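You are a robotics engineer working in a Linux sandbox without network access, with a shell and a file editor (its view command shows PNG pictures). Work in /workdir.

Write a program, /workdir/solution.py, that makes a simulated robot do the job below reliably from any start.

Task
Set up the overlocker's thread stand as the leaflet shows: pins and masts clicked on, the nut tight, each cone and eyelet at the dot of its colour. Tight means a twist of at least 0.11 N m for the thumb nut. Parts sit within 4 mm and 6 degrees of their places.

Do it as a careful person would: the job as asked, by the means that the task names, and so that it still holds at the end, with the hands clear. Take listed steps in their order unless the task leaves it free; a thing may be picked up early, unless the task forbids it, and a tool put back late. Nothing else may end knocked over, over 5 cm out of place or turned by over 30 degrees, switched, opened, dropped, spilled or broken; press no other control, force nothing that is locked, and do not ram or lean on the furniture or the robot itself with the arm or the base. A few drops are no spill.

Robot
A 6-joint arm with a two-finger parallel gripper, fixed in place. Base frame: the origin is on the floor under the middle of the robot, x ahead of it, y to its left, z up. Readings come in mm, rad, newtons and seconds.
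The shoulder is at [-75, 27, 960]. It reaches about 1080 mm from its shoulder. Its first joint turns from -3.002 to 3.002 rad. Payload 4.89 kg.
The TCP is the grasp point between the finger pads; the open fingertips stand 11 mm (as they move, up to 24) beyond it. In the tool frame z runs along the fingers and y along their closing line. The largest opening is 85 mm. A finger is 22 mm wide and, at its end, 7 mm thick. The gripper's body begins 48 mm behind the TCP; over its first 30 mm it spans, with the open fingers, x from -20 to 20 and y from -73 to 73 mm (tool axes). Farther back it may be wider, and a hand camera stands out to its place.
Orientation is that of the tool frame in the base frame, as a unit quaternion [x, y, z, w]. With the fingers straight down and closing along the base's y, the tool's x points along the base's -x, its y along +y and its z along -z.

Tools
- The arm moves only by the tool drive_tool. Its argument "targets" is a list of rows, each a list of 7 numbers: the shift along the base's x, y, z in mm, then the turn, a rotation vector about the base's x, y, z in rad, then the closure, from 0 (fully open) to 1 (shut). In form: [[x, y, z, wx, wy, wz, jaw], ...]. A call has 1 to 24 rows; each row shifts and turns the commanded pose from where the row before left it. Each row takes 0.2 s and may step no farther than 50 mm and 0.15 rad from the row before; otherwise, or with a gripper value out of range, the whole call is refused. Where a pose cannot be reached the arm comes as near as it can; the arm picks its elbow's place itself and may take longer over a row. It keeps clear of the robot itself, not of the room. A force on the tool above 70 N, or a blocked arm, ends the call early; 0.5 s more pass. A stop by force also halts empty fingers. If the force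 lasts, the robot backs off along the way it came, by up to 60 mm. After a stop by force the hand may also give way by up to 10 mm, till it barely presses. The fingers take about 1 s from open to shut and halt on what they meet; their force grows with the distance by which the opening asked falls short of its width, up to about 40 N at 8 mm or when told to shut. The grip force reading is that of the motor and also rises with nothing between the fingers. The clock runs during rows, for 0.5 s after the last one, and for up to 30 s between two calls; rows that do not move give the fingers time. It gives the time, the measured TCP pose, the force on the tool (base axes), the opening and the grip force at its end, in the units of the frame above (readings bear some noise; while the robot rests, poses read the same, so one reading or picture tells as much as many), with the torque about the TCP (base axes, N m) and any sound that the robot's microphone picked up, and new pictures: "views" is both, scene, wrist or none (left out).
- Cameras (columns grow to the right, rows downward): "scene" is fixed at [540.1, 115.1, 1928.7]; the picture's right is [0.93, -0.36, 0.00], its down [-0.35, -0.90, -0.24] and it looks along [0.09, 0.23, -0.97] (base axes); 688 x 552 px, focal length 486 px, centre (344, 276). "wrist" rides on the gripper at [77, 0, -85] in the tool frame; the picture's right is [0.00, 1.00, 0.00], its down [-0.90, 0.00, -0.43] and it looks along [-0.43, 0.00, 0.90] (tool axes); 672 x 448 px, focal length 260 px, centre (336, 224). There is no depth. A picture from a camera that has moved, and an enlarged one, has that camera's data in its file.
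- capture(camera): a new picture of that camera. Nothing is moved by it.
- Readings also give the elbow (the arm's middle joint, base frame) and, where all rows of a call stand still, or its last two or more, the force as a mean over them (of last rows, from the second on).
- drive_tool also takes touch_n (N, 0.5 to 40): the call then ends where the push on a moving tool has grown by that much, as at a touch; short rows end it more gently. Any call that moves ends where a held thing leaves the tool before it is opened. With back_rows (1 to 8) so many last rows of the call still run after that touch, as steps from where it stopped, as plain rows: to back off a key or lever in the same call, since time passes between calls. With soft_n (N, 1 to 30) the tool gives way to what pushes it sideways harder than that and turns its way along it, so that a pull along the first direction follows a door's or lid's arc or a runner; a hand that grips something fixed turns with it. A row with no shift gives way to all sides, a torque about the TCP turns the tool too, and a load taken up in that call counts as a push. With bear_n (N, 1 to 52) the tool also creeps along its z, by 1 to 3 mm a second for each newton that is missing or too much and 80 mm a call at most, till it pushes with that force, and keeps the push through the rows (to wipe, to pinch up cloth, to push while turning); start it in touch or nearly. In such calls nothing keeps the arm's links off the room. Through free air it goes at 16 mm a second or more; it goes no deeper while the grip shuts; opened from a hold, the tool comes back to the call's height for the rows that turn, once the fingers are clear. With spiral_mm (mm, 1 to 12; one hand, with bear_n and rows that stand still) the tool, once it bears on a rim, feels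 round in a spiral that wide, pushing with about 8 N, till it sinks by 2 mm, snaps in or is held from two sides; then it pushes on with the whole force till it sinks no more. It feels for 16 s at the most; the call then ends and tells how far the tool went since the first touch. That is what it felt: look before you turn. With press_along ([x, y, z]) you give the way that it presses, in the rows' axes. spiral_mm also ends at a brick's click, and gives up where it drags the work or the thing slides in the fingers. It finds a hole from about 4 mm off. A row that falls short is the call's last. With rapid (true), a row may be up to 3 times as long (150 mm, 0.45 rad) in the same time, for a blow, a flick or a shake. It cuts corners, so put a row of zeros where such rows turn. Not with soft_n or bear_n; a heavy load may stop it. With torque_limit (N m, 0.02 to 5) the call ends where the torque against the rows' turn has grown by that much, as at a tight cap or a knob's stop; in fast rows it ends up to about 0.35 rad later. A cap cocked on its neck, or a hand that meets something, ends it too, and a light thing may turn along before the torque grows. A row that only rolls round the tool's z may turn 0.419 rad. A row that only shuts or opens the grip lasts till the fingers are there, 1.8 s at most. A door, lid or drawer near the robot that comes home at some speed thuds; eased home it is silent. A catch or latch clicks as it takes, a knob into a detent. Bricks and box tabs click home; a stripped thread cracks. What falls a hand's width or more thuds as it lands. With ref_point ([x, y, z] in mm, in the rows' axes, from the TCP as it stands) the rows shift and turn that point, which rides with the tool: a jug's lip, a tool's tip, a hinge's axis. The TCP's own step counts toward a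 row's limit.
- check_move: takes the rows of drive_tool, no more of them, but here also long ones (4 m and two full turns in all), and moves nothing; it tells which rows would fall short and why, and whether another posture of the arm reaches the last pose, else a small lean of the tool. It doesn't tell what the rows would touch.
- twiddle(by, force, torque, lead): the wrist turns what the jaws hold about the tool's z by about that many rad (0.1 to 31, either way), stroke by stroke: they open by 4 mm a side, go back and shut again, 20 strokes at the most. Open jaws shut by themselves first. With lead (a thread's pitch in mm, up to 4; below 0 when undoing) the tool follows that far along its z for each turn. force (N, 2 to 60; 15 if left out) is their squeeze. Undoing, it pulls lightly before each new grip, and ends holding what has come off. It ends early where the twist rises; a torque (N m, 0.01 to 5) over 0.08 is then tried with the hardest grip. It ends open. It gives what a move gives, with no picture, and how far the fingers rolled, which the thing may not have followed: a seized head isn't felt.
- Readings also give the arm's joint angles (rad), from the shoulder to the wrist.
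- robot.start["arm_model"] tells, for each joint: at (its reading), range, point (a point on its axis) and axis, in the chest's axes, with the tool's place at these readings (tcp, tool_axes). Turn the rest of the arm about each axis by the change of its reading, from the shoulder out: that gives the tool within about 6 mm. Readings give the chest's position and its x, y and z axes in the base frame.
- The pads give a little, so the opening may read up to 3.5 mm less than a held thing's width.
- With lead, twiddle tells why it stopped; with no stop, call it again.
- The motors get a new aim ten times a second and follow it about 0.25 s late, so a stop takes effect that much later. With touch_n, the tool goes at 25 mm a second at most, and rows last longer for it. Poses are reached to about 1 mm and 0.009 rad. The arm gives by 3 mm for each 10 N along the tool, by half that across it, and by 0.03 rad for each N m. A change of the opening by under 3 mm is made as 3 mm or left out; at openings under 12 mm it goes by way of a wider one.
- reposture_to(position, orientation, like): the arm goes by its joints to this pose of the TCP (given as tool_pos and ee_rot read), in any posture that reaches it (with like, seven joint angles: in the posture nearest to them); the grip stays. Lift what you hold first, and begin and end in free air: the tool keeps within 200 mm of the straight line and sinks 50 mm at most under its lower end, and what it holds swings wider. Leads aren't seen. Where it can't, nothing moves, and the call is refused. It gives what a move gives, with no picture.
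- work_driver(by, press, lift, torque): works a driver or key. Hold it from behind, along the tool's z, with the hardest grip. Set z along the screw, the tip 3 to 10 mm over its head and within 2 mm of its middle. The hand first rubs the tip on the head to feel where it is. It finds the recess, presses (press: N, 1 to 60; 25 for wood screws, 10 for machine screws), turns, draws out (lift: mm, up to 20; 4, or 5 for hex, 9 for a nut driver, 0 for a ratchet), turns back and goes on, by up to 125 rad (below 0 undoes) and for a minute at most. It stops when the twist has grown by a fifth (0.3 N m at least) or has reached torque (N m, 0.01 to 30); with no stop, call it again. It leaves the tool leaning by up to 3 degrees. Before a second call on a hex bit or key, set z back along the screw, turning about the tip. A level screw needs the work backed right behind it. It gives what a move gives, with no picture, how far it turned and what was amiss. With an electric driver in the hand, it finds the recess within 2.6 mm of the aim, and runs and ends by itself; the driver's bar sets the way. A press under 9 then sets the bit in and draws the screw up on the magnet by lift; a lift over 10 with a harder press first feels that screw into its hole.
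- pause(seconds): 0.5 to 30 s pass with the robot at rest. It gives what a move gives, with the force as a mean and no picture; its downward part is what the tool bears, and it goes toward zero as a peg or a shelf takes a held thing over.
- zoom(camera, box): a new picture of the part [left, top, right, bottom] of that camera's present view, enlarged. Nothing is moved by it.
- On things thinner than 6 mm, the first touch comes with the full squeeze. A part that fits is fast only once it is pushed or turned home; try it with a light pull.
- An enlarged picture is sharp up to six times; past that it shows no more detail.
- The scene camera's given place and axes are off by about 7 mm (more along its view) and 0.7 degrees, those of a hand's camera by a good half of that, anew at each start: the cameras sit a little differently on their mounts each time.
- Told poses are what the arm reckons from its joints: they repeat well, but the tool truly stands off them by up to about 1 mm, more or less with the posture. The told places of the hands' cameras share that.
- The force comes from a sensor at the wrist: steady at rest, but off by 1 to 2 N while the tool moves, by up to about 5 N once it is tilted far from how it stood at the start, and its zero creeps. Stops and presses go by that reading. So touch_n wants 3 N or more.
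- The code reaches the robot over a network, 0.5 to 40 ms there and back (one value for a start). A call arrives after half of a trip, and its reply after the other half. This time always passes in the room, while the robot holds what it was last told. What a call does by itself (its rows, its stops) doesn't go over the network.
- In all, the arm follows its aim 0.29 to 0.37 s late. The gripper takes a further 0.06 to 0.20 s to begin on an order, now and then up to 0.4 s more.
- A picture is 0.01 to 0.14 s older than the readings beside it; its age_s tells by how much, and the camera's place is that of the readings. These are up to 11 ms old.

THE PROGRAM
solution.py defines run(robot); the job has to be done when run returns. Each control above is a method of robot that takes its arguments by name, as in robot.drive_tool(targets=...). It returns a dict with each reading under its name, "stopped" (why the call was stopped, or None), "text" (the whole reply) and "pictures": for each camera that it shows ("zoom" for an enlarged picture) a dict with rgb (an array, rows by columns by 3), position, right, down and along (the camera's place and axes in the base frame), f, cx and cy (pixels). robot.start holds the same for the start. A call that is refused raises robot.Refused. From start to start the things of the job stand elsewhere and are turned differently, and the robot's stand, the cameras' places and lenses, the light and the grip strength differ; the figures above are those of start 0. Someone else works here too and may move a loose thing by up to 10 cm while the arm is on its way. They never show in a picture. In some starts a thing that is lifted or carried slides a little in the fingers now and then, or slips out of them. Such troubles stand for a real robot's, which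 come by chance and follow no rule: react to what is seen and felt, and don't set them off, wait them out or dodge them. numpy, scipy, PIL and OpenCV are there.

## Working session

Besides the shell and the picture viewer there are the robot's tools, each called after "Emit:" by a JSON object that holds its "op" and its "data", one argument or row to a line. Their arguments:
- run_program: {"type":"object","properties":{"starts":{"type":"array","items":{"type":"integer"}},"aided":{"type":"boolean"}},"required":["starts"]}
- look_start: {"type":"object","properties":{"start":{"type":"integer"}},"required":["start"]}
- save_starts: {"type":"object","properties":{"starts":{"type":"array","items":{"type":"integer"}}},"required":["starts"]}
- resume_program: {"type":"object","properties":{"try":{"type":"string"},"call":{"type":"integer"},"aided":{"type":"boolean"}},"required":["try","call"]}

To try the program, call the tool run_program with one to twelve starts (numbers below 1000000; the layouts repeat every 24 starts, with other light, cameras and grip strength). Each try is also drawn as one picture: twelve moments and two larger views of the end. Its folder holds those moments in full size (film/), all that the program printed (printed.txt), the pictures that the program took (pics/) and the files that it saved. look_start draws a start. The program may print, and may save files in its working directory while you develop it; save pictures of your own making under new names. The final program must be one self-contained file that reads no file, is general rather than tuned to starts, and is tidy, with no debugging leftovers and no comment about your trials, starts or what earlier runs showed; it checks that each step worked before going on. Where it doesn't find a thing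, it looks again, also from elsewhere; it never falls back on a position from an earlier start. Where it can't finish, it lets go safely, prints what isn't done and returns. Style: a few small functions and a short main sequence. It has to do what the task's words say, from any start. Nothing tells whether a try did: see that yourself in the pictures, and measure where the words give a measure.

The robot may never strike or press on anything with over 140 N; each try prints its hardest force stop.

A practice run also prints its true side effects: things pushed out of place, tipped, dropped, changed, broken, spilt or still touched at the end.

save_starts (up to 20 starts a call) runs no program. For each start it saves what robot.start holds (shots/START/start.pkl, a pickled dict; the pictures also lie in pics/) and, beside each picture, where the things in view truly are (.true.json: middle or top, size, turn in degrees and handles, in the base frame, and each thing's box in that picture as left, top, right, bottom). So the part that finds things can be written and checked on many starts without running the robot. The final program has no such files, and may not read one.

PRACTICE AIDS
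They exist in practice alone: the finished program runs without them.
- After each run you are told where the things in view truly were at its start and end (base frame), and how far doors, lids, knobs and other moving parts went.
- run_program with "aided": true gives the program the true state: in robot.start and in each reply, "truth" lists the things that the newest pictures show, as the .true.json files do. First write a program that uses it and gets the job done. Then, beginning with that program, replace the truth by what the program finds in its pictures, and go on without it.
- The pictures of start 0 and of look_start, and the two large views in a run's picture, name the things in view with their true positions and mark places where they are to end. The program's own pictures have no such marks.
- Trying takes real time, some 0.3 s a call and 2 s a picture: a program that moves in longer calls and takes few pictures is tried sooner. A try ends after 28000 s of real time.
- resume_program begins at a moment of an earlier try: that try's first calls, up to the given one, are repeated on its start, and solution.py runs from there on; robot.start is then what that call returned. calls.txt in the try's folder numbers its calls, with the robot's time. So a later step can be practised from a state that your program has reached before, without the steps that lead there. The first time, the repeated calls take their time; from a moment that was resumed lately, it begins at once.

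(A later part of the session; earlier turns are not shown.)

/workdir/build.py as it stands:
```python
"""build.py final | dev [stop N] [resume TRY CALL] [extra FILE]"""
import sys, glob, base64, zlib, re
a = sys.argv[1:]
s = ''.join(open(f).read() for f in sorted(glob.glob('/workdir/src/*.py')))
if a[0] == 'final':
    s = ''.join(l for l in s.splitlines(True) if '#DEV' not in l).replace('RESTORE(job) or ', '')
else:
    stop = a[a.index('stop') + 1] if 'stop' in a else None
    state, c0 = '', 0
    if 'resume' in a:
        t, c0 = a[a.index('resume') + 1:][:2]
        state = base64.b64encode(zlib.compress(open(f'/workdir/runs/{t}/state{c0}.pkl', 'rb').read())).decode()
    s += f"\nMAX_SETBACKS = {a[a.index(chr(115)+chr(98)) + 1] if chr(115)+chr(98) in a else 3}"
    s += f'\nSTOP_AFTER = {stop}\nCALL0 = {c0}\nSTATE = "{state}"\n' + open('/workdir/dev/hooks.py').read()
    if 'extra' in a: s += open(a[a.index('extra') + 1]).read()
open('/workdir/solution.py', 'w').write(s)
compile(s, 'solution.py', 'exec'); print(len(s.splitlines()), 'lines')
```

```bash
cd /workdir && sed -n 1,330p src/f_job.py
```

```text
# ---------------------------------------------------------------- the job

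THREAD, PITCH = 6.0, 1.0          # the length and pitch of the thread that the nut runs down
NUT_PRESS, NUT_TWIST = 16.0, 0.19  # N and N m; tight is 0.11 N m and over
OVERRUN = 4.0                      # how far past its seat a part is sent, so as to feel it
MOST_MOVES, MOST_SETBACKS = 16, 6  # for one seat; setbacks in a row
MOST_SEATINGS = 26                 # for the sixteen parts, some of which may have to go on again
STROKE = 2.75                      # the wrist's roll to either side


def dots_in(view, base):
    """The middles of the base's dots that a view shows whole: in the base's frame, and in pixels."""
    pose = locate(view, BASE, base, base, [12, 12, 10, 0, 0, 0.03])[0]
    found = []
    for mark in BASE.marks:
        _, normals, _, weights = matches = edge_matches(view, Part("dot", [], [mark]), pose, 3)
        if len(normals) > 15 and norm(normals.mean(0)) < 0.25:
            shift = np.linalg.lstsq(np.c_[normals * weights[:, None], weights], misfit(view, pose, matches))[0][:2]
            middle = mark.corners.mean(0)
            found.append(np.r_[middle, view.project(apply(pose, middle))[0] - shift])
    return np.reshape(found, (-1, 5))


def fit_camera(views, base):
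    """The hand camera's error on its mount and the base's pose, from views of the base's dots."""
    def unpack(values):
        return twist(values[:6]), frame(values[6:9]) @ base @ turn(UP, values[9])

    def errors(values):
        mount, pose = unpack(values)
        return np.concatenate([replace(view, pose=view.pose @ mount).project(apply(pose, seen[:, :3])) - seen[:, 3:]
                               for view, seen in zip(views, dots)])

    def residuals(values):
        return np.r_[errors(values).ravel(), values[:6] / [30, 30, 30, 0.06, 0.06, 0.06]]

    dots = [dots_in(view, base) for view in views]
    values = least_squares(residuals, np.zeros(10), x_scale="jac").x
    values = least_squares(residuals, values, loss="cauchy", f_scale=0.3, x_scale="jac").x
    print("   camera", values[:3], values[3:6] / DEG, "base", unpack(values)[1][:3, 3], np.sort(norm(errors(values)))[::-3])  #DEV
    if (norm(errors(values)) < 0.6).sum() < 15:
        raise Setback("the views of the base do not agree")
    return unpack(values)


class Job:
    """The steps of the work, each with the check that it worked."""

    def __init__(self, robot):
        self.arm = Arm(robot)
        self.room = Room(View.of(robot.start, "scene"))
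        self.has_bearings = False
        self.held = None        # the thing in the hand
        self.hold = None        # its pose in the tool frame
        self.held_width = 0.0

    # ------------------------------------------------------------ getting about

    @property
    def bulk(self):
        """The hand's opening and its load."""
        return (self.arm.width, (self.held.part, self.hold)) if self.held else (self.arm.opening, None)

    def travel_to_joints(self, joints, then=(), margin=0.0):
        """Goes to a posture, and then on along a given path; the less room there is, the slower."""
        arm, obstacles = self.arm, Obstacles(self.room, self.held)
        obstacles.level += margin
        opening, load = self.bulk
        path = np.array([*obstacles.route(arm.joints, joints, opening, load), *then])
        gaps = minimum_filter1d([obstacles.clearance(stop, opening, load=load) for stop in path], 9)
        arm.follow(path, np.clip(2 * gaps, 10, 32 if load else 48))

    def travel(self, tool):
        joints = joints_for(tool)
        if np.isinf(posture_cost(joints)):
            raise Setback("a place is out of reach")
        self.travel_to_joints(joints)

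    def park(self):
        """Folds the arm away, to one side of the table."""
        swivel = min(self.room.heading + 0.9, JOINT_HIGH[0])
        self.travel_to_joints(np.array([swivel, -0.08, 2.03, 1.95, np.pi / 2, 0]))

    def overviews(self):
        """Views from the hand as it swings high over the table, looking first to the left and then to the right."""
        room, views = self.room, []
        for side, swing in product((1, -1), (0.5, 0.05, -0.35)):
            over = frame([580, 0, room.level + 400 - SHOULDER[2]]) @ turn(UP, side * np.pi / 2) @ turn(EY, np.pi)
            joints = joints_for(frame(SHOULDER) @ turn(UP, room.heading + side * swing) @ over)
            self.travel_to_joints(np.clip(joints, JOINT_LOW, JOINT_HIGH))
            views.append(self.arm.hand_view()[0])
        return views

    def look_at(self, target):
        """Takes the hand's camera to a view of a point and returns that view."""
        poses = viewpoints(target, (0, 20, -20, 40, -40), (210, 260, 330))
        joints, obstacles = joints_for(poses), Obstacles(self.room)
        costs = posture_cost(joints) + abs(joints - self.arm.joints) @ [0, 0, 0, 3, 3, 3]
        costs += norm((poses @ CAMERA)[:, :3, 3] - target) / 6
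        _, k = cheapest(costs, lambda k: 0 if obstacles.clearance(joints[k], FULL_OPENING) > ROOMY - 1 else np.inf)
        if k is None:
            raise Setback("a place cannot be looked at")
        self.travel_to_joints(joints[k])
        return self.arm.hand_view()[0]

    def look_round(self, target, count):
        """Views of a point from as many sides as can be, keeping well above things that are not known."""
        poses = viewpoints(target, (0, 22, -22, 40, -40), (280, 330, 400))
        joints, obstacles = joints_for(poses), Obstacles(self.room)
        costs = posture_cost(joints) + 30 * (norm((poses @ CAMERA)[:, :3, 3] - target) > 350)
        fit = [k for k in np.argsort(costs)[:np.isfinite(costs).sum()]
               if poses[k, 2, 3] > self.room.level + 185 and obstacles.clearance(joints[k], FULL_OPENING) > ROOMY - 1]
        if len(fit) < count:
            raise Setback("a place cannot be looked at")
        fit, chosen, views = fit[:max(24, (costs[fit] < 19).sum())], fit[:1], []
        traits = np.c_[unit((poses @ CAMERA)[:, :3, 3] - target), joints[:, 5] / 8]
        while len(chosen) < count:
            chosen.append(max(fit, key=lambda k: norm(traits[chosen] - traits[k]).min()))
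        for k in chosen[:1] + sorted(chosen[1:], key=lambda k: joints[k, 5]):
            self.travel_to_joints(joints[k], margin=120)
            views.append(self.arm.hand_view()[0])
        return views

    # ------------------------------------------------------------ finding things

    def get_bearings(self):
        """Finds the base, sets the cameras right on it and measures the table's height; then finds the parts."""
        room, arm = self.room, self.arm
        arm.mount = np.eye(4)
        self.park()
        overviews = self.overviews()
        room.note_wood(overviews)
        grounds = [room.ground(view) for view in overviews]
        room.base.pose = room.base_in(grounds)
        if room.base.pose is None:
            raise Setback("the base is not in sight")
        room.map_table(grounds)
        grounds.clear()
        views = self.look_round(apply(room.base.pose, np.array([0, DOT_Y / 2, PLATE]))[0], 6)
        room.track_base(room.ground(views[0]))
        arm.mount, room.base.pose = fit_camera(views, room.base.pose)
        room.level = room.base.pose[2, 3]
        views = self.set_scene_right() + [replace(view, pose=view.pose @ arm.mount) for view in overviews]
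        LOOKED(self, views, room.centre, None)  #DEV
        grounds = [room.ground(view) for view in views]
        room.recognise(grounds)
        room.map_table(grounds)
        self.has_bearings = True

    def set_scene_right(self):
        """Sets the fixed camera right on the base, if it looks down steeply enough; returns its view, if so."""
        room = self.room
        room.scene_fix = None
        if View.of(self.arm.robot.start, "scene").pose[2, 2] > -0.8:
            return []
        self.park()
        view = self.arm.scene_view(np.eye(4), sharp=True)
        room.note_wood([view])
        seen = room.base_in([room.ground(view)])
        if seen is None or norm(between(seen, room.base.pose)) > 70:
            return []
        room.scene_fix = room.base.pose @ inv(seen)
        return [replace(view, pose=room.scene_fix @ view.pose)]

    def survey(self, by_hand=False):
        """Looks over the whole table, with the fixed camera or with the hand's."""
        room = self.room
        if by_hand or room.scene_fix is None:
            views = self.overviews()
        else:
            self.park()
            views = [self.arm.scene_view(room.scene_fix, sharp=True)]
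        room.recognise([room.ground(view) for view in views])

    def glance(self):
        """Sees, from where the arm is, that nothing has been moved; returns the hand's view."""
        room, lost = self.room, self.room.lost
        if room.scene_fix is not None:
            room.track(room.ground(self.arm.scene_view(room.scene_fix, sharp=False)))
        view = self.arm.hand_view()[0]
        room.track(room.ground(view))
        if room.lost != lost:
            raise Setback("something has been moved")
        return view

    def scrutinise(self, target, doubtful=None):
        """Looks from several sides at a point: for lost things, a doubtful one, and parts that have left their seats."""
        room, views = self.room, self.look_round(target, 5)
        LOOKED(self, views, target, doubtful)  #DEV
        if doubtful:
            doubtful.lose()
        grounds = [room.ground(view) for view in views]
        for ground in grounds:
            room.track(ground)
        room.seek(grounds, target)
        for thing in reversed(room.things):
            if thing.seat and room.is_topmost(thing):
                scores = [self.measure(view, thing, [5, 5, 0, 0, 0, 0])[1] for view in views
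                          if self.unhidden(view, thing).shows(view.project(thing.points)).mean() > 0.7]
                print(f"      on seat {thing.part.name} {np.array(scores)}")  #DEV
                if len(scores) > 1 and max(scores) < 0.4:
                    thing.lose()

    def search(self, part):
        """Looks for the lost things: from high up, where they were last, and then all over the table."""
        room = self.room
        self.survey(by_hand=True)
        places = [thing.trace for thing in room.lost if thing.trace is not None] + [room.base.middle]
        places += sorted(room.spots, key=lambda spot: norm(spot - places[0]))
        while room.lost and places:
            with suppress(Setback):
                self.scrutinise(places[0])
            places = [place for place in places if norm(place - places[0]) > (280 if place[2] == room.level else 100)]
        for thing in room.lost:
            thing.elusive = True
        if not any(thing.part is part for thing in room.loose) and any(thing.part is part for thing in room.lost):
            raise Setback(f"no {part.name} is to be seen")

    def unhidden(self, view, thing):
        """A view without what stands in front of a thing."""
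        depth = view.local(thing.middle)[2] + 10
        others = [other for other in self.room.known if other not in (thing, self.room.base)
                  and (thing.part is BASE or view.local(other.middle)[2] < depth)]
        return view.without([shape for other in others for shape in other.shapes])

    def measure(self, view, thing, spread):
        """Fits a thing's outline to a view; returns pose and score."""
        return locate(self.unhidden(view, thing), thing.part, thing.pose, frame(thing.middle), spread)

    def examine(self, thing):
        """Measures a loose thing from near by, and its neighbours with it; from several sides if one will not do."""
        room, in_doubt = self.room, self.room.is_astray(thing) or thing.setbacks > 2
        for _ in range(3):
            if in_doubt:
                self.scrutinise(thing.middle, thing)
            if thing.pose is None:
                raise Setback(f"the {thing.part.name} is not where it was")
            if thing.seat or room.is_astray(thing):
                return
            expected, in_doubt = thing.middle, False
            view = self.look_at(expected)
            room.recognise([room.ground(view)])
            if thing.pose is not None and norm(thing.middle - expected) < 40:
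                turns = thing.part.sides or not thing.upright
                pose, score = self.measure(view, thing, [4, 4, 0, 0, 0, 0.1 * bool(turns)])
                print(f"   examine {thing.part.name} {score:.2f} {thing.middle} moved {thing.middle - expected} {TRUTH(thing)}")  #DEV
                in_doubt = score < 0.5
                if not in_doubt:
                    thing.pose = pose
                    if thing.part is NUT:
                        thing.pose = right_way_round(view, thing)
                    return
        raise Setback(f"the {thing.part.name} cannot be made out")

    def shows(self, view, thing, least):
        """Tells if a view shows a thing where it is thought to be."""
        pose, score = self.measure(view, thing, [6, 6, 0, 0, 0, 0])
        print(f"   confirm {thing.part.name} {score:.2f} {between(thing.pose, pose)[:2]} {TRUTH(thing)}")  #DEV
        return score > least and norm(between(thing.pose, pose)) < 4

    def measure_base(self, view):
        pose, score = self.measure(view, self.room.base, [5, 5, 0, 0, 0, 0.03])
        print(f"   base {score:.2f} {between(self.room.base.pose, pose)[[0, 1, 5]] * [1, 1, 1 / DEG]}")  #DEV
        if score < 0.55:
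            raise Setback("the base is not where it was")
        self.room.move_base(pose)

    def measure_hold(self, view, tool):
        """Sees how far the upright thing in the hand has slid down between the fingers."""
        thing = self.held
        expected = tool @ self.hold
        thing.pose, score = locate(view, thing.part, expected, np.eye(4), [0, 0, 14, 0, 0, 0])
        print(f"   hold {score:.2f} slide {thing.pose[2, 3] - expected[2, 3]:.1f} {TRUTH(thing)}")  #DEV
        if score < 0.4:
            raise Setback(f"the {thing.part.name} does not sit in the hand as it should")
        self.hold = inv(tool) @ thing.pose

    # ------------------------------------------------------------ handling things

    def take(self, thing, move):
        """Grips a thing and lifts it off the table."""
        arm = self.arm
        arm.grip(move.width + move.askew + STRADDLE)
        self.travel(raised(move.pick, rise_over(move.pick, arm.opening, thing.points)))
        expected = thing.pose
        view, thing.pose = self.glance(), expected
        if not self.shows(view, thing, 0.3):
            raise Setback(f"the {thing.part.name} is not where it should be")
        if arm.move(move.pick, touch_n=6) and arm.pose[2, 3] > move.pick[2, 3] + 2.5:
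            raise Setback(f"the fingers met something on the way to the {thing.part.name}")
        arm.grip(0)
        slip = between(move.pick, arm.pose)
        print(f"   grip {arm.width} slip {slip[:3]} {slip[3:] / DEG} force {arm.reading['ft_force']}")  #DEV
        if not -4.5 < arm.width - move.width < 4.5 + move.askew:
            raise Setback(f"the fingers did not get the {thing.part.name}")
        slip = np.r_[slip[:3] @ move.pick[:3, :3], slip[3:] @ move.pick[:3, :3]] * [1, 0, 1, 0, 1, 0]
        self.held, self.hold, self.held_width = thing, inv(move.grasp @ twist(slip)), arm.width
        if self.lift():
            raise Setback(f"the {thing.part.name} did not come up")
        self.check_hold()

    def lift(self, height=30):
        """Raises the hand by a height and on until it has room, but not into anything; returns why it was stopped."""
        leg, gaps = Obstacles(self.room, self.held).ray(self.arm.joints, UP, *self.bulk)
        tools = skeleton(leg)[-1]
        merit = np.minimum(gaps, 8) + np.minimum(tools[:, 2, 3] - tools[0, 2, 3] - height, 0)
        return self.arm.move(tools[merit.argmax()], touch_n=6)

    def still_holds(self):
        return self.held is not None and self.arm.width > self.held_width - 4

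    def check_hold(self):
        if not self.still_holds():
            raise Setback(f"the {self.held.part.name} slipped out of the fingers")

    def let_go(self, way_out=None):
        """Opens the fingers and takes them up and away from the thing."""
        arm, thing = self.arm, self.held
        thing.pose, self.held = arm.pose @ self.hold, None
        arm.grip(arm.width + RELEASE)
        arm.move(raised(arm.pose, rise_over(arm.pose, arm.opening, thing.points)), touch_n=8)
        self.back_out(way_out)
        if Obstacles(self.room).clearance(arm.joints, FULL_OPENING) > 8:
            arm.grip(FULL_OPENING)

    def set_down(self, goal):
        """Puts the thing in the hand on the table."""
        arm, thing = self.arm, self.held
        tool = goal @ inv(self.hold)
        self.travel(raised(tool, 25))
```

```bash
cd /workdir && sed -n 330,600p src/f_job.py
```

```text
        self.travel(raised(tool, 25))
        if not arm.move(raised(tool, -15), touch_n=3):
            raise Setback(f"the {thing.part.name} did not come down on the table")
        print(f"   down {between(tool, arm.pose)[:3]}")  #DEV
        self.check_hold()
        self.let_go()
        thing.pose = frame((thing.pose - goal)[:3, 3] * [1, 1, 0]) @ goal

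    def approach(self, seat, hover):
        """Carries the part to a tool pose over its seat; returns the path that leads back out from there, if any."""
        if not seat.covered:
            return self.travel(hover)
        passages = list(Obstacles(self.room, self.held).passages(hover, entries_to(self.room, seat), *self.bulk))
        if not passages:
            raise Setback("the arm finds no clear way in")
        _, leg = max(passages, key=lambda passage: min(passage[0], 12))
        self.travel_to_joints(leg[0], then=leg)
        return leg[::-1]

    def back_out(self, path):
        if path is not None:
            self.arm.move(skeleton(path[0])[-1])
            self.arm.follow(path, np.full(len(path), 30))

    def put_on(self, seat, goal):
        """Brings the part in the hand home on its seat and lets go of it."""
        arm, room, thing, part = self.arm, self.room, self.held, seat.part
        offset = inv(room.seat_pose(seat)) @ goal
        drop = part.depth - offset[2, 3]
        way_out = self.approach(seat, raised(goal, drop + HOVER) @ inv(self.hold))
        for attempt in range(3):
            self.check_hold()
            view, tool = arm.hand_view()
            self.measure_hold(view, tool)
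            self.measure_base(view)
            home = room.seat_pose(seat) @ offset @ inv(self.hold)
            arm.settle(raised(home, drop + 6))
            short = THREAD if part is NUT else OVERRUN if offset[2, 3] > 1 else 0
            if self.push_home(part, raised(home, short), rim=home[2, 3] + drop - 4 if attempt else np.inf):
                thing.fast = part is not NUT or self.tighten(home)
                self.let_go(way_out)
                thing.seat, thing.pose = seat, room.seat_pose(seat)
                return self.check_seated(thing)
            self.check_hold()
            arm.move(raised(home, drop + HOVER))
        self.back_out(way_out)
        raise Setback(f"the {part.name} did not go home")

    def push_home(self, part, home, rim):
        """Lowers the part and pushes it, feeling round for the hole if it stops above rim; tells if it is home."""
        def is_home():
            return "snap" in arm.sounds if part.clicks else arm.pose[2, 3] < home[2, 3] + 2.5

        arm = self.arm
        arm.sounds = ""
        for _ in range(3):
            arm.move(raised(home, -OVERRUN), touch_n=4)
            touch = arm.pose[2, 3]
            print(f"   touch {between(home, arm.pose)[:3]} {arm.reading['ft_force']} {arm.reading['ft_torque']}")  #DEV
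            if self.still_holds() and (part.clicks or not is_home()):
                arm.press(part.push, **{"spiral_mm": 3} if touch > rim else {})
                print(f"   pressed {between(home, arm.pose)[:3]} {arm.reading['ft_force']} {arm.sounds}")  #DEV
            if is_home() or arm.pose[2, 3] > touch - 3 or not self.still_holds():
                break
        return self.still_holds() and is_home()

    def tighten(self, home):
        """Screws the nut down, stroke by stroke, until it is tight."""
        arm = self.arm
        left = 2 * np.pi * THREAD / PITCH
        for _ in range(14):
            start = arm.joints[5]
            if self.stroke(left - 2 * np.pi * 2 / PITCH):
                return left < np.pi * THREAD / PITCH
            left -= arm.joints[5] - start
            arm.grip(self.held_width + RELEASE)
            height = home[2, 3] + 4 + max(left, 0) * PITCH / (2 * np.pi)
            arm.move(frame([*home[:2, 3], height], arm.pose[:3, :3]))
            arm.drive(rolls(-STROKE - arm.joints[5], 0.4) + STILL)
            arm.settle(frame([*home[:2, 3], height], arm.pose[:3, :3]))
            arm.grip(0)
            if not self.still_holds():
                break
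        return False

    def stroke(self, free):
        """Turns the nut, fast for the first free rad, pressing so that the masts stay clicked; tells if it is tight."""
        arm = self.arm
        slack, start, twist_felt = arm.reading, arm.joints[5], 0.0
        arm.drive(STILL * 3, bear_n=NUT_PRESS)
        for _ in range(30):
            arm.drive(rolls(0.06, 0.03), bear_n=NUT_PRESS)
            twist_felt = arm.reading["ft_torque"][2] - slack["ft_torque"][2]
            ahead = STROKE - arm.joints[5]
            print(f"      roll {arm.joints[5]:.2f} z {arm.pose[2, 3]} twist {twist_felt:.2f} {arm.reading['ft_force']} {arm.width} {arm.sounds}")  #DEV
            if twist_felt > NUT_TWIST or ahead < 0.15:
                break
            if twist_felt < 0.06:
                rate = 0.35 if start + free > STROKE else 0.12
                arm.drive(rolls(ahead - 0.1, rate), bear_n=NUT_PRESS, torque_limit=0.07)
        arm.ease(slack)
        return twist_felt > NUT_TWIST

    def check_seated(self, thing):
        """Sees that a part has stayed on its seat; if not, it counts as lost."""
        view = self.look_at(thing.middle)
        self.measure_base(view)
        if not self.shows(view, thing, 0.5):
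            self.scrutinise(thing.middle)
        if not thing.seat:
            raise Setback(f"the {thing.part.name} did not stay on its seat")
        self.room.recognise([self.room.ground(view)])

    # ------------------------------------------------------------ the leaflet's steps

    def advance(self, seat):
        """Makes one move toward filling a seat: puts its part on or in a better place, or clears the way."""
        def effort(thing):
            if room.is_astray(thing):
                return 400 * thing.setbacks - 1000
            move = plan(room, thing, seat)
            return 300 * thing.setbacks + (move.cost if move else 1000)

        room = self.room
        if self.arm.unclicked:
            return self.press_stacks()
        if any(not thing.elusive for thing in room.lost) or all(thing.part is not seat.part for thing in room.loose):
            return self.search(seat.part)
        things = [thing for thing in room.loose if thing.part is seat.part or room.is_astray(thing)]
        thing = min(things, key=effort) if len(things) > 1 else things[0]
        thing.setbacks += 1
        self.examine(thing)
        if thing.seat or not (thing.part is seat.part or room.is_astray(thing)):
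            return
        move = plan(room, thing, seat)
        if not move:
            return self.make_room(thing)
        print(f"   plan {thing.part.name} cost {move.cost:.0f} w {move.width} askew {move.askew} up {move.goal[2, 2]:.0f} seat {bool(move.seat)} lean {np.degrees(np.arccos(-move.pick[2, 2] * .99999)):.0f}->{np.degrees(np.arccos(-(move.goal @ move.grasp)[2, 2] * .99999)):.0f} q {joints_for(move.pick)} -> {joints_for(move.goal @ move.grasp)}")  #DEV
        self.take(thing, move)
        if move.seat:
            self.put_on(move.seat, move.goal)
        else:
            self.set_down(move.goal)
        thing.setbacks, thing.elusive = 0, False

    def make_room(self, thing):
        """Moves the nearest neighbour away from a thing that cannot be taken, or else drags the thing itself."""
        room, near = self.room, cKDTree(thing.points)
        gaps = {other: near.query(other.points)[0].min() for other in room.loose if other is not thing}
        for other in sorted((other for other in gaps if gaps[other] < (15 if room.is_astray(thing) else 90)), key=gaps.get):
            self.examine(other)
            move = plan_move(room, other, free_spots(room, other, other.tilt))
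            if move:
                self.take(other, move)
                return self.set_down(move.goal)
        tool, shift = plan_drag(room, thing)
        print(f"   drag {thing.part.name} at {tool[:3, 3]} along {tool[:3, 2]} by {shift}")  #DEV
        self.touch(tool)
        self.arm.drive([np.r_[shift / 10, 0, 0, 0]] * 10, bear_n=4, press_along=[0, 0, -1])
        print(f"   dragged {self.arm.pose[:3, 3]} {self.arm.reading['ft_force']} {self.arm.stopped}")  #DEV
        thing.pose = frame(shift) @ thing.pose
        self.lift(50)
        self.arm.grip(FULL_OPENING)
        self.scrutinise(thing.middle, thing)

    def touch(self, tool):
        """Brings the shut fingertips down on something that they should meet at a tool pose."""
        self.arm.grip(0)
        self.travel(raised(tool, 25))
        if not self.arm.move(raised(tool, -10), touch_n=3):
            raise Setback("the fingertips met nothing")

    def press_stacks(self):
        """Presses on the top of each pin and of the mast, so that what has popped off clicks on again."""
        room, arm = self.room, self.arm
        tops = {thing.seat.place[:2]: thing for thing in room.things if thing.seat and thing.part is not HOLDER}
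        for thing in sorted(tops.values(), key=lambda thing: -thing.middle[2]):
            with suppress(Setback):
                if not thing.seat.covered:
                    self.touch(plan_touch(room, thing, apply(thing.pose, 2 * thing.part.middle), [(0 * UP, 0)])[0])
                    arm.press(MAST.push)
                    self.lift()
        arm.unclicked = False
        arm.grip(FULL_OPENING)
        self.scrutinise(room.base.middle)

    def put_aside(self):
        """Sets the thing in the hand down on a free spot, in any way that it will rest."""
        arm, room, thing = self.arm, self.room, self.held
        self.lift()
        thing.pose = arm.pose @ self.hold
        for tilt in thing.part.rests:
            goal = best_goal(Obstacles(room, thing), thing.part, inv(self.hold), arm.width, free_spots(room, thing, tilt))[1]
            if goal is not None:
                return self.set_down(goal)
        raise Setback(f"there is no place for the {thing.part.name}")

    def free_hand(self):
        """Gets the hand empty and up from the table."""
        arm = self.arm
        if self.still_holds():
            with suppress(Setback):
                return self.put_aside()
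        if self.still_holds():
            arm.move(raised(arm.pose, self.room.level + 15 - arm.pose[2, 3]), touch_n=3)
            self.let_go()
        elif self.held:
            self.held.pose = arm.pose @ self.hold
            self.held.lose()
            self.held = None
        arm.grip(max(arm.width + RELEASE, arm.opening))
        self.lift(60)

    def recover(self, setbacks):
        """Frees the hand and takes stock, with a close look at the stand if the trouble was there or has come back."""
        place = self.arm.pose[:3, 3]
        self.free_hand()
        if self.has_bearings:
            if setbacks > 1 or self.room.off_plate(place) < 80:
                with suppress(Setback):
                    self.scrutinise(self.room.base.middle)
            self.survey()

    def persist(self, action, is_done):
        """Repeats an action until its aim is reached, starting afresh after each setback; tells if it was."""
        setbacks = 0
        for _ in range(MOST_MOVES):
            if is_done() or setbacks == MOST_SETBACKS:
                break
            try:
                if setbacks:
                    self.recover(setbacks)
                    if is_done():
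                        break
                CHECKPOINT(self)  #DEV
                action()
                setbacks = 0
            except (Setback, self.arm.robot.Refused) as setback:
                print(f"Setback: {setback}.")
                SETBACK(self)  #DEV
                setbacks += 1
        return is_done()

    def fill(self, seat):
        """Works on a seat for as long as it is the next one; tells if the work may go on."""
        return self.persist(partial(self.advance, seat),
                            lambda: self.room.open_seats[:1] != [seat] and not self.arm.unclicked)

    def withdraw(self):
        """Takes the arm, with its hand empty, away from the stand."""
        for _ in range(3):
            with suppress(Setback, self.arm.robot.Refused):
                if self.held:
                    self.free_hand()
                return self.park()
            self.lift(60)

    def report(self):
        undone = [f"{thing.part.name} not on" for thing in self.room.things if not thing.seat]
        undone += [f"{thing.part.name} not tight" for thing in self.room.things if thing.seat and not thing.fast]
        print(f"Not done: {', '.join(undone)}." if undone else "The thread stand is set up.")


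def run(robot):
    job = Job(robot)
    if RESTORE(job) or job.persist(job.get_bearings, lambda: job.has_bearings):
        for _ in range(MOST_SEATINGS):
            if not job.room.open_seats or not job.fill(job.room.open_seats[0]):
                break
    job.withdraw()
    job.report()
```

```bash
cd /workdir && cat src/d_plan.py
```

```text
# ---------------------------------------------------------------- planning

TIP_GAP, TIGHT, ROOMY = 1.8, 3.0, 25.0   # gaps: of fingertips over the table, the least elsewhere, on the way
STRADDLE, RELEASE = 18.0, 12.0           # how much wider than a thing the fingers are before and after holding it
MOST_LEAN = 75.0                         # degrees from straight down
MESH, SPAN = 32.0, 9                     # of the lattice on which ways are found: its spacing, and cells to each side
DRAG = 45.0                              # how far a thing is drawn at a time, where it cannot be taken
HOVER = 16.0                             # how far over its seat a part is looked at


def gap(pose, boxes, points, rounded=False):
    """The distance, up to ROOMY, between a cloud of points and boxes, or cylinders, that ride on a pose."""
    local = pose[:3, :3].T @ points.T - (pose[:3, 3] @ pose[:3, :3])[:, None]
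    if rounded:
        local[0], local[1] = np.sqrt(local[0] ** 2 + local[1] ** 2), 0
    low, high = boxes[:, 0, :, None], boxes[:, 1, :, None]
    local = local[:, ((local > low.min(0) - ROOMY) & (local < high.max(0) + ROOMY)).all(0)]
    outside = np.maximum(np.maximum(low - local, local - high), 0)
    return np.sqrt((outside ** 2).sum(1).min(initial=ROOMY ** 2))


def posture_cost(joints):
    """Grows with the tool's lean and toward the ends of the joints' travel; infinite beyond them."""
    lean = np.arccos(np.clip(-skeleton(joints)[-1][..., 2, 2], -1, 1)) / DEG
    margin = np.minimum(joints - JOINT_LOW, JOINT_HIGH - joints)
    cost = lean ** 2 / 80 + (np.maximum(0.3 - margin, 0) * [0, 0, 90, 30, 30, 20]).sum(-1) + abs(joints[..., 5])
    return np.where((margin > 0).all(-1), cost, np.inf)


def cheapest(costs, surcharge):
    """The least total and its index; the costly surcharge is only worked out where it can matter."""
    best = np.inf, None
    for index in np.argsort(costs):
        if costs[index] >= best[0]:
            break
        best = min(best, (costs[index] + surcharge(index), index), key=lambda t: t[0])
    return best


class Obstacles:
    """The clutter and the things that the arm has to stay clear of."""

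    def __init__(self, room, without=None):
        self.room, self.level = room, room.level
        self.points = np.concatenate([room.clutter, [[0, 0, 0]]] + [t.points for t in room.known if t is not without])
        self.tree = cKDTree(self.points)
        self.above = cache(lambda floor: self.points[self.points[:, 2] > floor + 0.5])

    def clearance(self, joints, opening, floor=None, load=None):
        """The least gap round the arm, its hand and its load; the fingertips may come down to a floor."""
        bend, first, second, third, tool = skeleton(joints)
        limbs = np.linspace([bend, first, second, third], [first, second, third, tool[:3, 3] - 115 * tool[:3, 2]], 16)
        limb_gaps = np.minimum(self.tree.query(limbs, distance_upper_bound=80)[0], limbs[..., 2] - self.level)
        boxes = hand_boxes(opening)
        corners = apply(tool, box_corners(boxes))
        heights = corners[..., 2].min(1) - (floor or self.level)
        if floor:
            fingers = boxes[:, 1, 2] > 0
            heights[fingers] = np.where(heights[fingers] > 1, ROOMY, 0)
        gaps = [(limb_gaps - [50, 48, 45, 40]).min(), heights.min(), segment_distance(corners, bend, first).min() - 42,
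                gap(tool, boxes, self.above(round(floor or self.level, 1)))]
        if load:
            part, pose = load[0], tool @ load[1]
            gaps += [gap(pose, part.boxes, self.points, rounded=not part.sides),
                     apply(pose, part.points)[:, 2].min() - self.level]
        return min(gaps)

    def crowding(self, tool, openings, rise, floor):
        """The cost of working at a pose that the tool comes straight down to from rise above."""
        joints = joints_for(raised(tool, np.linspace(0, rise, int(rise / 22) + 2)))
        if np.isinf(posture_cost(joints)).any():
            return np.inf
        least = 15.0
        for step, opening in [(joints[0], openings[0])] + [(step, openings[1]) for step in joints]:
            least = min(least, self.clearance(step, opening, floor))
            if least < TIGHT:
                return np.inf
        return (15 - least) ** 2 / 3

    def lattice(self, start, goal, load):
        """Postures beside, above and below the direct way: their joints, points of the hand, and a toll per mm."""
        probes = np.array([[0, 0, 24], [95, 0, -100], [0, 70, -50], [0, -70, -50], [0, 0, -HAND]])
        if load:
            probes = np.r_[probes, apply(load[1], box_corners(load[0].boxes).reshape(-1, 3)[:8])]
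        fine = apply(skeleton(np.linspace(start, goal, 30))[-1], probes)
        direct = skeleton(np.linspace(start, goal, int(norm(np.diff(fine, axis=0)).max(1).sum() / MESH) + 2))[-1]
        heading = (direct[-1] - direct[0])[:3, 3] * [1, 1, 0]
        aside = unit(cross(UP, heading) if norm(heading) > 60 else (direct[0, :3, 3] - SHOULDER) * [1, 1, 0])
        span = np.arange(-SPAN, SPAN + 1) * MESH
        tools = frame(span[:, None, None] * aside + span[:, None] * UP) @ direct[:, None, None]
        joints, points = joints_for(tools), apply(tools, probes)
        lowest = points[..., 2].min(-1)
        if load:
            below = apply(tools @ load[1], load[0].middle)[..., 0, :]
            below[..., 2] = lowest
            toll = 1 + self.room.peril(below)
        else:
            toll = 1 + np.maximum(self.level + 140 - lowest, 0) / 50
        low, high = np.min([JOINT_LOW, start, goal], 0) - 0.01, np.max([JOINT_HIGH, start, goal], 0) + 0.01
        toll[((joints < low) | (joints > high)).any(-1) | (lowest < self.level - 10)] = np.inf
        return joints, points, toll

    def ray(self, joints, way, opening, load):
        """Joint angles and gaps along a straight line from a posture, for as far as it is clear."""
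        leg = joints_for(frame(np.outer(np.arange(0, 150, 6), way)) @ skeleton(joints)[-1])
        gaps = np.array([self.clearance(stop, opening, load=load) for stop in leg])
        clear = np.isfinite(posture_cost(leg)) & (gaps >= np.minimum(np.maximum.accumulate(gaps), 1.5))
        count = 1 + np.cumprod(clear[1:]).sum()
        return leg[:count], gaps[:count]

    def way_out(self, joints, opening, load):
        """Joint angles along that straight line from a posture on which there is the most room."""
        ways = [unit(np.array(way)) for way in product((-1, 0, 1), (-1, 0, 1), (1, 0)) if any(way)]
        return max((self.ray(joints, way, opening, load) for way in ways), key=lambda ray: ray[1].sum())[0]

    def route(self, start, goal, opening, load=None):
        """Joint angles along a clear way from start to goal, if need be with a straight way out and in."""
        with suppress(Setback):
            return self.lattice_route(start, goal, opening, load)
        out, back = self.way_out(start, opening, load), self.way_out(goal, opening, load)[::-1]
        return np.concatenate([out, self.lattice_route(out[-1], back[0], opening, load), back])

    def lattice_route(self, start, goal, opening, load):
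        """Joint angles along the cheapest clear way over the lattice; a load is kept low and out of peril."""
        joints, points, toll = self.lattice(start, goal, load)
        first, last = (0, SPAN, SPAN), (len(joints) - 1, SPAN, SPAN)
        to_go = 1.5 * norm(points - points[last]).max(-1)
        room_at = cache(lambda node: self.clearance(joints[node], opening, load=load))
        frontier, parents = [(0.0, 0.0, first, first, 0.0)], {}
        while last not in parents:
            if not frontier:
                raise Setback("the arm finds no clear way")
            _, cost, node, parent, unchecked = heappop(frontier)
            if node in parents:
                continue
            if unchecked:
                least = room_at(node)
                if least > 1 and least + room_at(parent) < unchecked:
                    stops = np.linspace(joints[parent], joints[node], int(unchecked / max(least, 8)) + 2)[1:-1]
                    least = min([least] + [self.clearance(stop, opening, load=load) for stop in stops])
                if least > 1:
                    cost += unchecked * ((ROOMY - least) / 5) ** 2
                    heappush(frontier, (cost + to_go[node], cost, node, parent, 0.0))
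                continue
            parents[node] = parent
            near = np.array(list(product((0, 1), (-1, 0, 1), (-1, 0, 1)))) + node
            near = tuple(near[((near >= 0) & (near < toll.shape)).all(1)].T)
            lengths = norm(points[near] - points[node]).max(-1) + 1
            totals = np.where(abs(joints[near] - joints[node]).max(-1) < 0.8, cost + lengths * toll[near], np.inf)
            for other, total, length in zip(zip(*near), totals, lengths):
                if total < np.inf and other not in parents:
                    heappush(frontier, (total + to_go[other], total, other, node, length))
        nodes = [last]
        while nodes[-1] != first:
            nodes.append(parents[nodes[-1]])
        print(f"   route {len(nodes)} nodes of {len(parents)} least {min(map(room_at, nodes)):.0f} lows {np.int32([points[n][:, 2].min() - self.level for n in nodes[::-2]])}") if load else 0  #DEV
        return np.concatenate([np.linspace(joints[a], joints[b], 7)[1:] for a, b in pairwise(nodes[::-1])])

    def passages(self, tool, entries, opening, load):
        """The least gap and the joint angles along each entry that the arm can follow to a pose."""
        for entry in entries:
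            leg = joints_for(entry @ tool)
            if np.isfinite(posture_cost(leg)).all():
                least = min(self.clearance(joints, opening, load=load) for joints in leg[::3])
                if least > TIGHT:
                    yield least, leg


def entries_to(room, seat):
    """Motions that bring a part to a covered seat: from the front, along the row, or swung round the shoulder."""
    if not seat.covered:
        return []
    x, left_to_go = seat.place[0], np.linspace(1, 0, 40)
    shifts = np.array([[0, -75, 20], [0, -40, 20], [195 - x, 0, 0], [-195 - x, 0, 0]]) @ room.base.pose[:3, :3].T
    here = (room.seat_pose(seat)[:3, 3] - SHOULDER) * [1, 1, 0]
    swings = np.arcsin(cross(unit(here), unit(here + shifts[2:]))[:, 2])
    return ([frame(np.outer(left_to_go, shift)) for shift in shifts]
            + [frame(SHOULDER) @ turn(UP, left_to_go * swing) @ frame(-SHOULDER) for swing in swings])


def viewpoints(target, leans, distances):
    """Tool poses from which the hand's camera has the target in plain sight, past the fingers."""
    sight = unit(np.array([-0.18, 0, 1]))
    return np.array([frame(target) @ turn(UP, yaw * DEG) @ turn(EY, (180 + lean) * DEG)
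                     @ frame(-CAMERA[:3, 3] - distance * sight)
                     for yaw, lean, distance in product(range(0, 360, 20), leans, distances)])


@dataclass
class Move:
    """How a thing is taken and where it is put."""
    cost: float
    pick: np.ndarray      # the tool's pose as it takes the thing
    grasp: np.ndarray     # the tool's pose in the thing's frame
    width: float
    askew: float          # how much wider the thing may be for not lying square to the fingers
    floor: float          # the level that the fingertips may come down to
    goal: np.ndarray = None
    seat: Seat = None


@dataclass
class Goals:
    """Poses in which a thing may be put, each with a cost."""
    poses: np.ndarray
    costs: np.ndarray
    ceiling: float = 0.0  # the height from which the thing has to come straight down
    lean: float = MOST_LEAN
    entries: list = ()


def rise_over(tool, opening, points):
    """How far the tool has to go up for its fingertips to be above these points."""
    return points[:, 2].max() - apply(tool, box_corners(hand_boxes(opening)))[..., 2].min() + 14


def deepest_bite(thing, height, width, axis):
    """How far the fingertips may reach past a grip, so that they stay off the table once the thing is turned up."""
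    above, down, across = (height, -axis[2], axis[0]) if thing.slant < 150 else (width / 2, abs(axis[0]), axis[2])
    return 16 if thing.slant < 1 or down < 0.25 else np.clip((above - TIP_GAP - 11 * abs(across)) / down, 4, 16)


def grasps(thing, floor, skews, rolls):
    """Ways to take a thing from over a floor, with the hand square to it but for a skew and a roll in degrees."""
    part = thing.part
    sides = turn(UP, np.array([0, np.pi])) if part.sides == 1 else [np.eye(4)]
    poses = thing.pose @ part.spins()
    poses = poses[abs(poses[:, 2, 1]) < np.clip(abs(poses[:, 2, 1]).min() + 0.01, 0.12, 0.5)]
    for (rank, (height, width)), side, pose, skew, roll in product(enumerate(part.grips), sides, poses, skews, rolls):
        station, askew = frame([0, 0, height]) @ side, 0.5 * (abs(skew) + abs(roll))
        pivot, tip = frame((pose @ station)[:3, 3]), fingertip(width)
        squared = pivot @ turn(UP, skew * DEG) @ inv(pivot) @ pose @ turn(UP, roll * DEG)
        depth = pivot[2, 3] - floor - TIP_GAP - abs(squared[2, 1]) * ((width + askew + STRADDLE) / 2 + 7)
        for pitched in station @ turn(EY, np.arange(0, 360, 5) * DEG):
            up = (squared @ pitched)[2, :3]
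            if up[2] < -np.cos(MOST_LEAN * DEG) and depth > 3:
                bite = deepest_bite(thing, height, width, pitched[2, :3])
                centre, lowest = np.array([0, 0, tip - bite]), np.array([-11 * np.clip(6 * up[0], -1, 1), 0, tip])
                grasp = pitched @ frame(max(1 - depth / dot(centre - lowest, up), 0) * (centre - lowest) - centre)
                cost = 6 * rank + 5 * askew + 16 - bite + max(part.middle[2] - 15 - height, 0)
                yield Move(cost, squared @ grasp, grasp, width, askew, floor)


def best_goal(obstacles, part, grasp, width, goals):
    """The cost and the pose of the goal to which a part, so grasped, is best brought."""
    tools = goals.poses @ grasp
    costs = goals.costs + posture_cost(joints_for(tools))
    costs[(tools[:, 2, 2] > -np.cos((goals.lean + 1) * DEG)) | (abs(tools[:, 2, 1]) > 0.12)] = np.inf

    def crowding(k):
        points = apply(goals.poses[k], part.points)
        rise = max(rise_over(tools[k], width, points), goals.ceiling - goals.poses[k, 2, 3], HOVER)
        cost = obstacles.crowding(tools[k], (width, width + RELEASE), rise, points[:, 2].min())
        if goals.entries and np.isfinite(cost):
            hover = raised(tools[k], goals.ceiling - goals.poses[k, 2, 3])
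            if not any(least > 8 for least, _ in obstacles.passages(hover, goals.entries, width, (part, inv(grasp)))):
                return np.inf
        return cost

    cost, k = cheapest(costs, crowding)
    return cost, None if k is None else goals.poses[k]


def plan_move(room, thing, goals, skews=(0,), rolls=(0,)):
    """The best way to take a thing to one of the goals, or None."""
    part, obstacles, points = thing.part, Obstacles(room, without=thing), thing.points
    floors = [points[:, 2].min()]
    if room.off_plate(points).min() < 30 and abs(floors[0] - room.level - PLATE) > 0.5:
        floors.append(room.level + PLATE)
    moves, endings = [move for floor in floors for move in grasps(thing, floor, skews, rolls)], {}

    def ending(move):
        key = move.grasp.round(1).tobytes()
        if key not in endings:
            fits = all(gap(move.grasp, hand_boxes(move.width + spare), part.points) > 1 for spare in (5, STRADDLE))
            endings[key] = best_goal(obstacles, part, move.grasp, move.width, goals) if fits else (np.inf, None)
        return endings[key]

    def surcharge(k):
        move = moves[k]
        opening = move.width + move.askew + STRADDLE
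        if gap(move.pick, hand_boxes(opening), points) < 1:
            return np.inf
        rise = max(rise_over(move.pick, opening, points), 40)
        cost = obstacles.crowding(move.pick, (move.width, opening), rise, move.floor)
        return cost if np.isinf(cost) else cost + ending(move)[0]

    picks = np.array([move.pick for move in moves]).reshape(-1, 4, 4)
    cost, k = cheapest([move.cost for move in moves] + posture_cost(joints_for(picks)), surcharge)
    return None if k is None else replace(moves[k], cost=cost, goal=ending(moves[k])[1])


def plan_touch(room, thing, spots, shifts, leans=(0,)):
    """The tool pose that best puts the shut fingertips on one of some spots of a thing, and the best shift from there.

    The shifts are given with a cost each; the earlier spots are preferred.
    """
    obstacles, options = Obstacles(room, without=thing), []
    for (rank, spot), (shift, cost), yaw, lean in product(enumerate(spots), shifts, range(0, 360, 30), leans):
        tip = np.array([11 * np.sign(lean), 0, fingertip(0)])
        tool = frame(spot) @ turn(UP, yaw * DEG) @ turn(EY, (180 - lean) * DEG) @ frame(-tip)
        options.append((cost + 5 * rank, tool, shift, spot[2] - 2))

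    def crowding(k):
        _, tool, shift, floor = options[k]
        return sum(obstacles.crowding(frame(share * shift) @ tool, (0, 0), 30, floor) for share in (0, 0.5, 1)) / 3

    costs, tools, shifts, _ = map(np.array, zip(*options))
    _, k = cheapest(costs + posture_cost(joints_for(tools)), crowding)
    if k is None:
        raise Setback(f"the fingers cannot get at the {thing.part.name}")
    return tools[k], shifts[k]


def plan_drag(room, thing):
    """Where to touch a thing, and how to shift it toward open table; a bar on its side is tipped over."""
    points, tree = thing.points, Obstacles(room, without=thing).tree
    line = apply(thing.pose, np.outer([0, 0.3, -0.3], EX * 256 if thing.part is BAR else UP * thing.part.radius))
    line += thing.middle - line[0]
    spots = [points[np.argmax(points[:, 2] - norm((points - place)[:, :2]))] for place in line]
    shifts = DRAG * turn(UP, np.arange(0, 360, 30) * DEG)[:, :3, 0]
    if thing.part is BAR and abs(thing.pose[2, 1]) > 0.7:
        shifts = DRAG * unit(thing.pose[None, :3, 2] * [-1, -1, 0])
    spare = [np.mean([np.sqrt(tree.query(points + share * shift)[0].clip(0, 40)) for share in (0.2, 0.5, 1)])
             for shift in shifts]
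    costs = 60 * (room.peril(thing.middle + shifts) / 4 - spare)
    return plan_touch(room, thing, spots, sorted(zip(shifts, costs), key=lambda t: t[1])[:3], (0, 25, 50, 65))


def free_spots(room, thing, tilt):
    """Goals at which a thing can rest with room round it and within easy reach."""
    rest = thing.part.resting(tilt, 0)
    spots = room.spots * [1, 1, 0] + room.level * UP
    spare = cKDTree(Obstacles(room, without=thing).points[:, :2]).query(spots[:, :2])[0]
    spare -= norm(apply(rest, thing.part.points)[:, :2]).max()
    costs = (norm(spots - thing.middle) / 20 + np.maximum(75 - spare, 0) + 6 * room.peril(spots + 50 * UP)
             + np.maximum(abs(norm((spots - SHOULDER)[:, :2]) - 620) - 90, 0) / 4)
    costs[spare < 25] = np.inf
    if tilt == thing.tilt and tilt % 180 == 0:
        costs[norm((spots - thing.middle)[:, :2]) < 40] = np.inf
    chosen = []
    while len(chosen) < 8 and np.isfinite(costs.min()):
        chosen.append((spots[costs.argmin()], costs.min()))
        costs[norm(spots - chosen[-1][0]) < 60] = np.inf
    if not chosen:
        raise Setback("the table has no free spot")
    sides = turn(UP, np.array([0, np.pi] if tilt % 180 else [0.0]))
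    turns = (turn(UP, np.arange(0, 360, 20) * DEG)[:, None] @ rest @ sides).reshape(-1, 4, 4)
    return Goals(np.concatenate([frame(spot) @ turns for spot, _ in chosen]),
                 np.repeat([cost for _, cost in chosen], len(turns)))


def lies_well(obstacles, part, pose):
    """Tells if a leaning hand has room to stand a part up from where it lies."""
    heading = np.arctan2(pose[1, 2], pose[0, 2])
    joints = joints_for(frame(apply(pose, part.middle)[0] + 22 * UP) @ turn(UP, heading) @ turn(EY, 230 * DEG))
    return pose[2, 2] > -0.5 and posture_cost(joints) < 50 and obstacles.clearance(joints, 40, obstacles.level) > 12


def places_to_lay(room, thing):
    goals, obstacles = free_spots(room, thing, thing.part.rests[1]), Obstacles(room, without=thing)
    goals.costs += [140 if lies_well(obstacles, thing.part, pose) else np.inf for pose in goals.poses]
    return goals


def seat_goals(room, seat):
    """Goals for a part on its seat, each way round that it fits."""
    part, home = seat.part, room.seat_pose(seat)
    poses = np.concatenate([raised(home, slide) @ part.spins() for slide in part.slides])
    return Goals(poses, 4 * (poses[:, 2, 3] - home[2, 3]), home[2, 3] + part.depth + HOVER, part.lean,
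                 entries_to(room, seat))


def plan(room, thing, seat):
    """The next move of a thing: to its seat, else upright within easy reach, else to lie where it can be stood up."""
    move = thing.upright and not room.is_astray(thing) and plan_move(room, thing, seat_goals(room, seat))
    if move:
        return replace(move, seat=seat)
    move = plan_move(room, thing, free_spots(room, thing, 0))
    if not (thing.upright or thing.part is BAR or move and lies_well(Obstacles(room, thing), thing.part, thing.pose)):
        goals = places_to_lay(room, thing)
        move = min(filter(None, [move, plan_move(room, thing, goals)]), key=lambda move: move.cost, default=None)
        move = move or plan_move(room, thing, goals, (0, -12, 12, -24, 24), (0, -10, 10, -20, 20))
    return move and replace(move, cost=move.cost + 200)
```

```bash
cd /workdir && python3 build.py dev stop 1
```

```text
2130 lines
```

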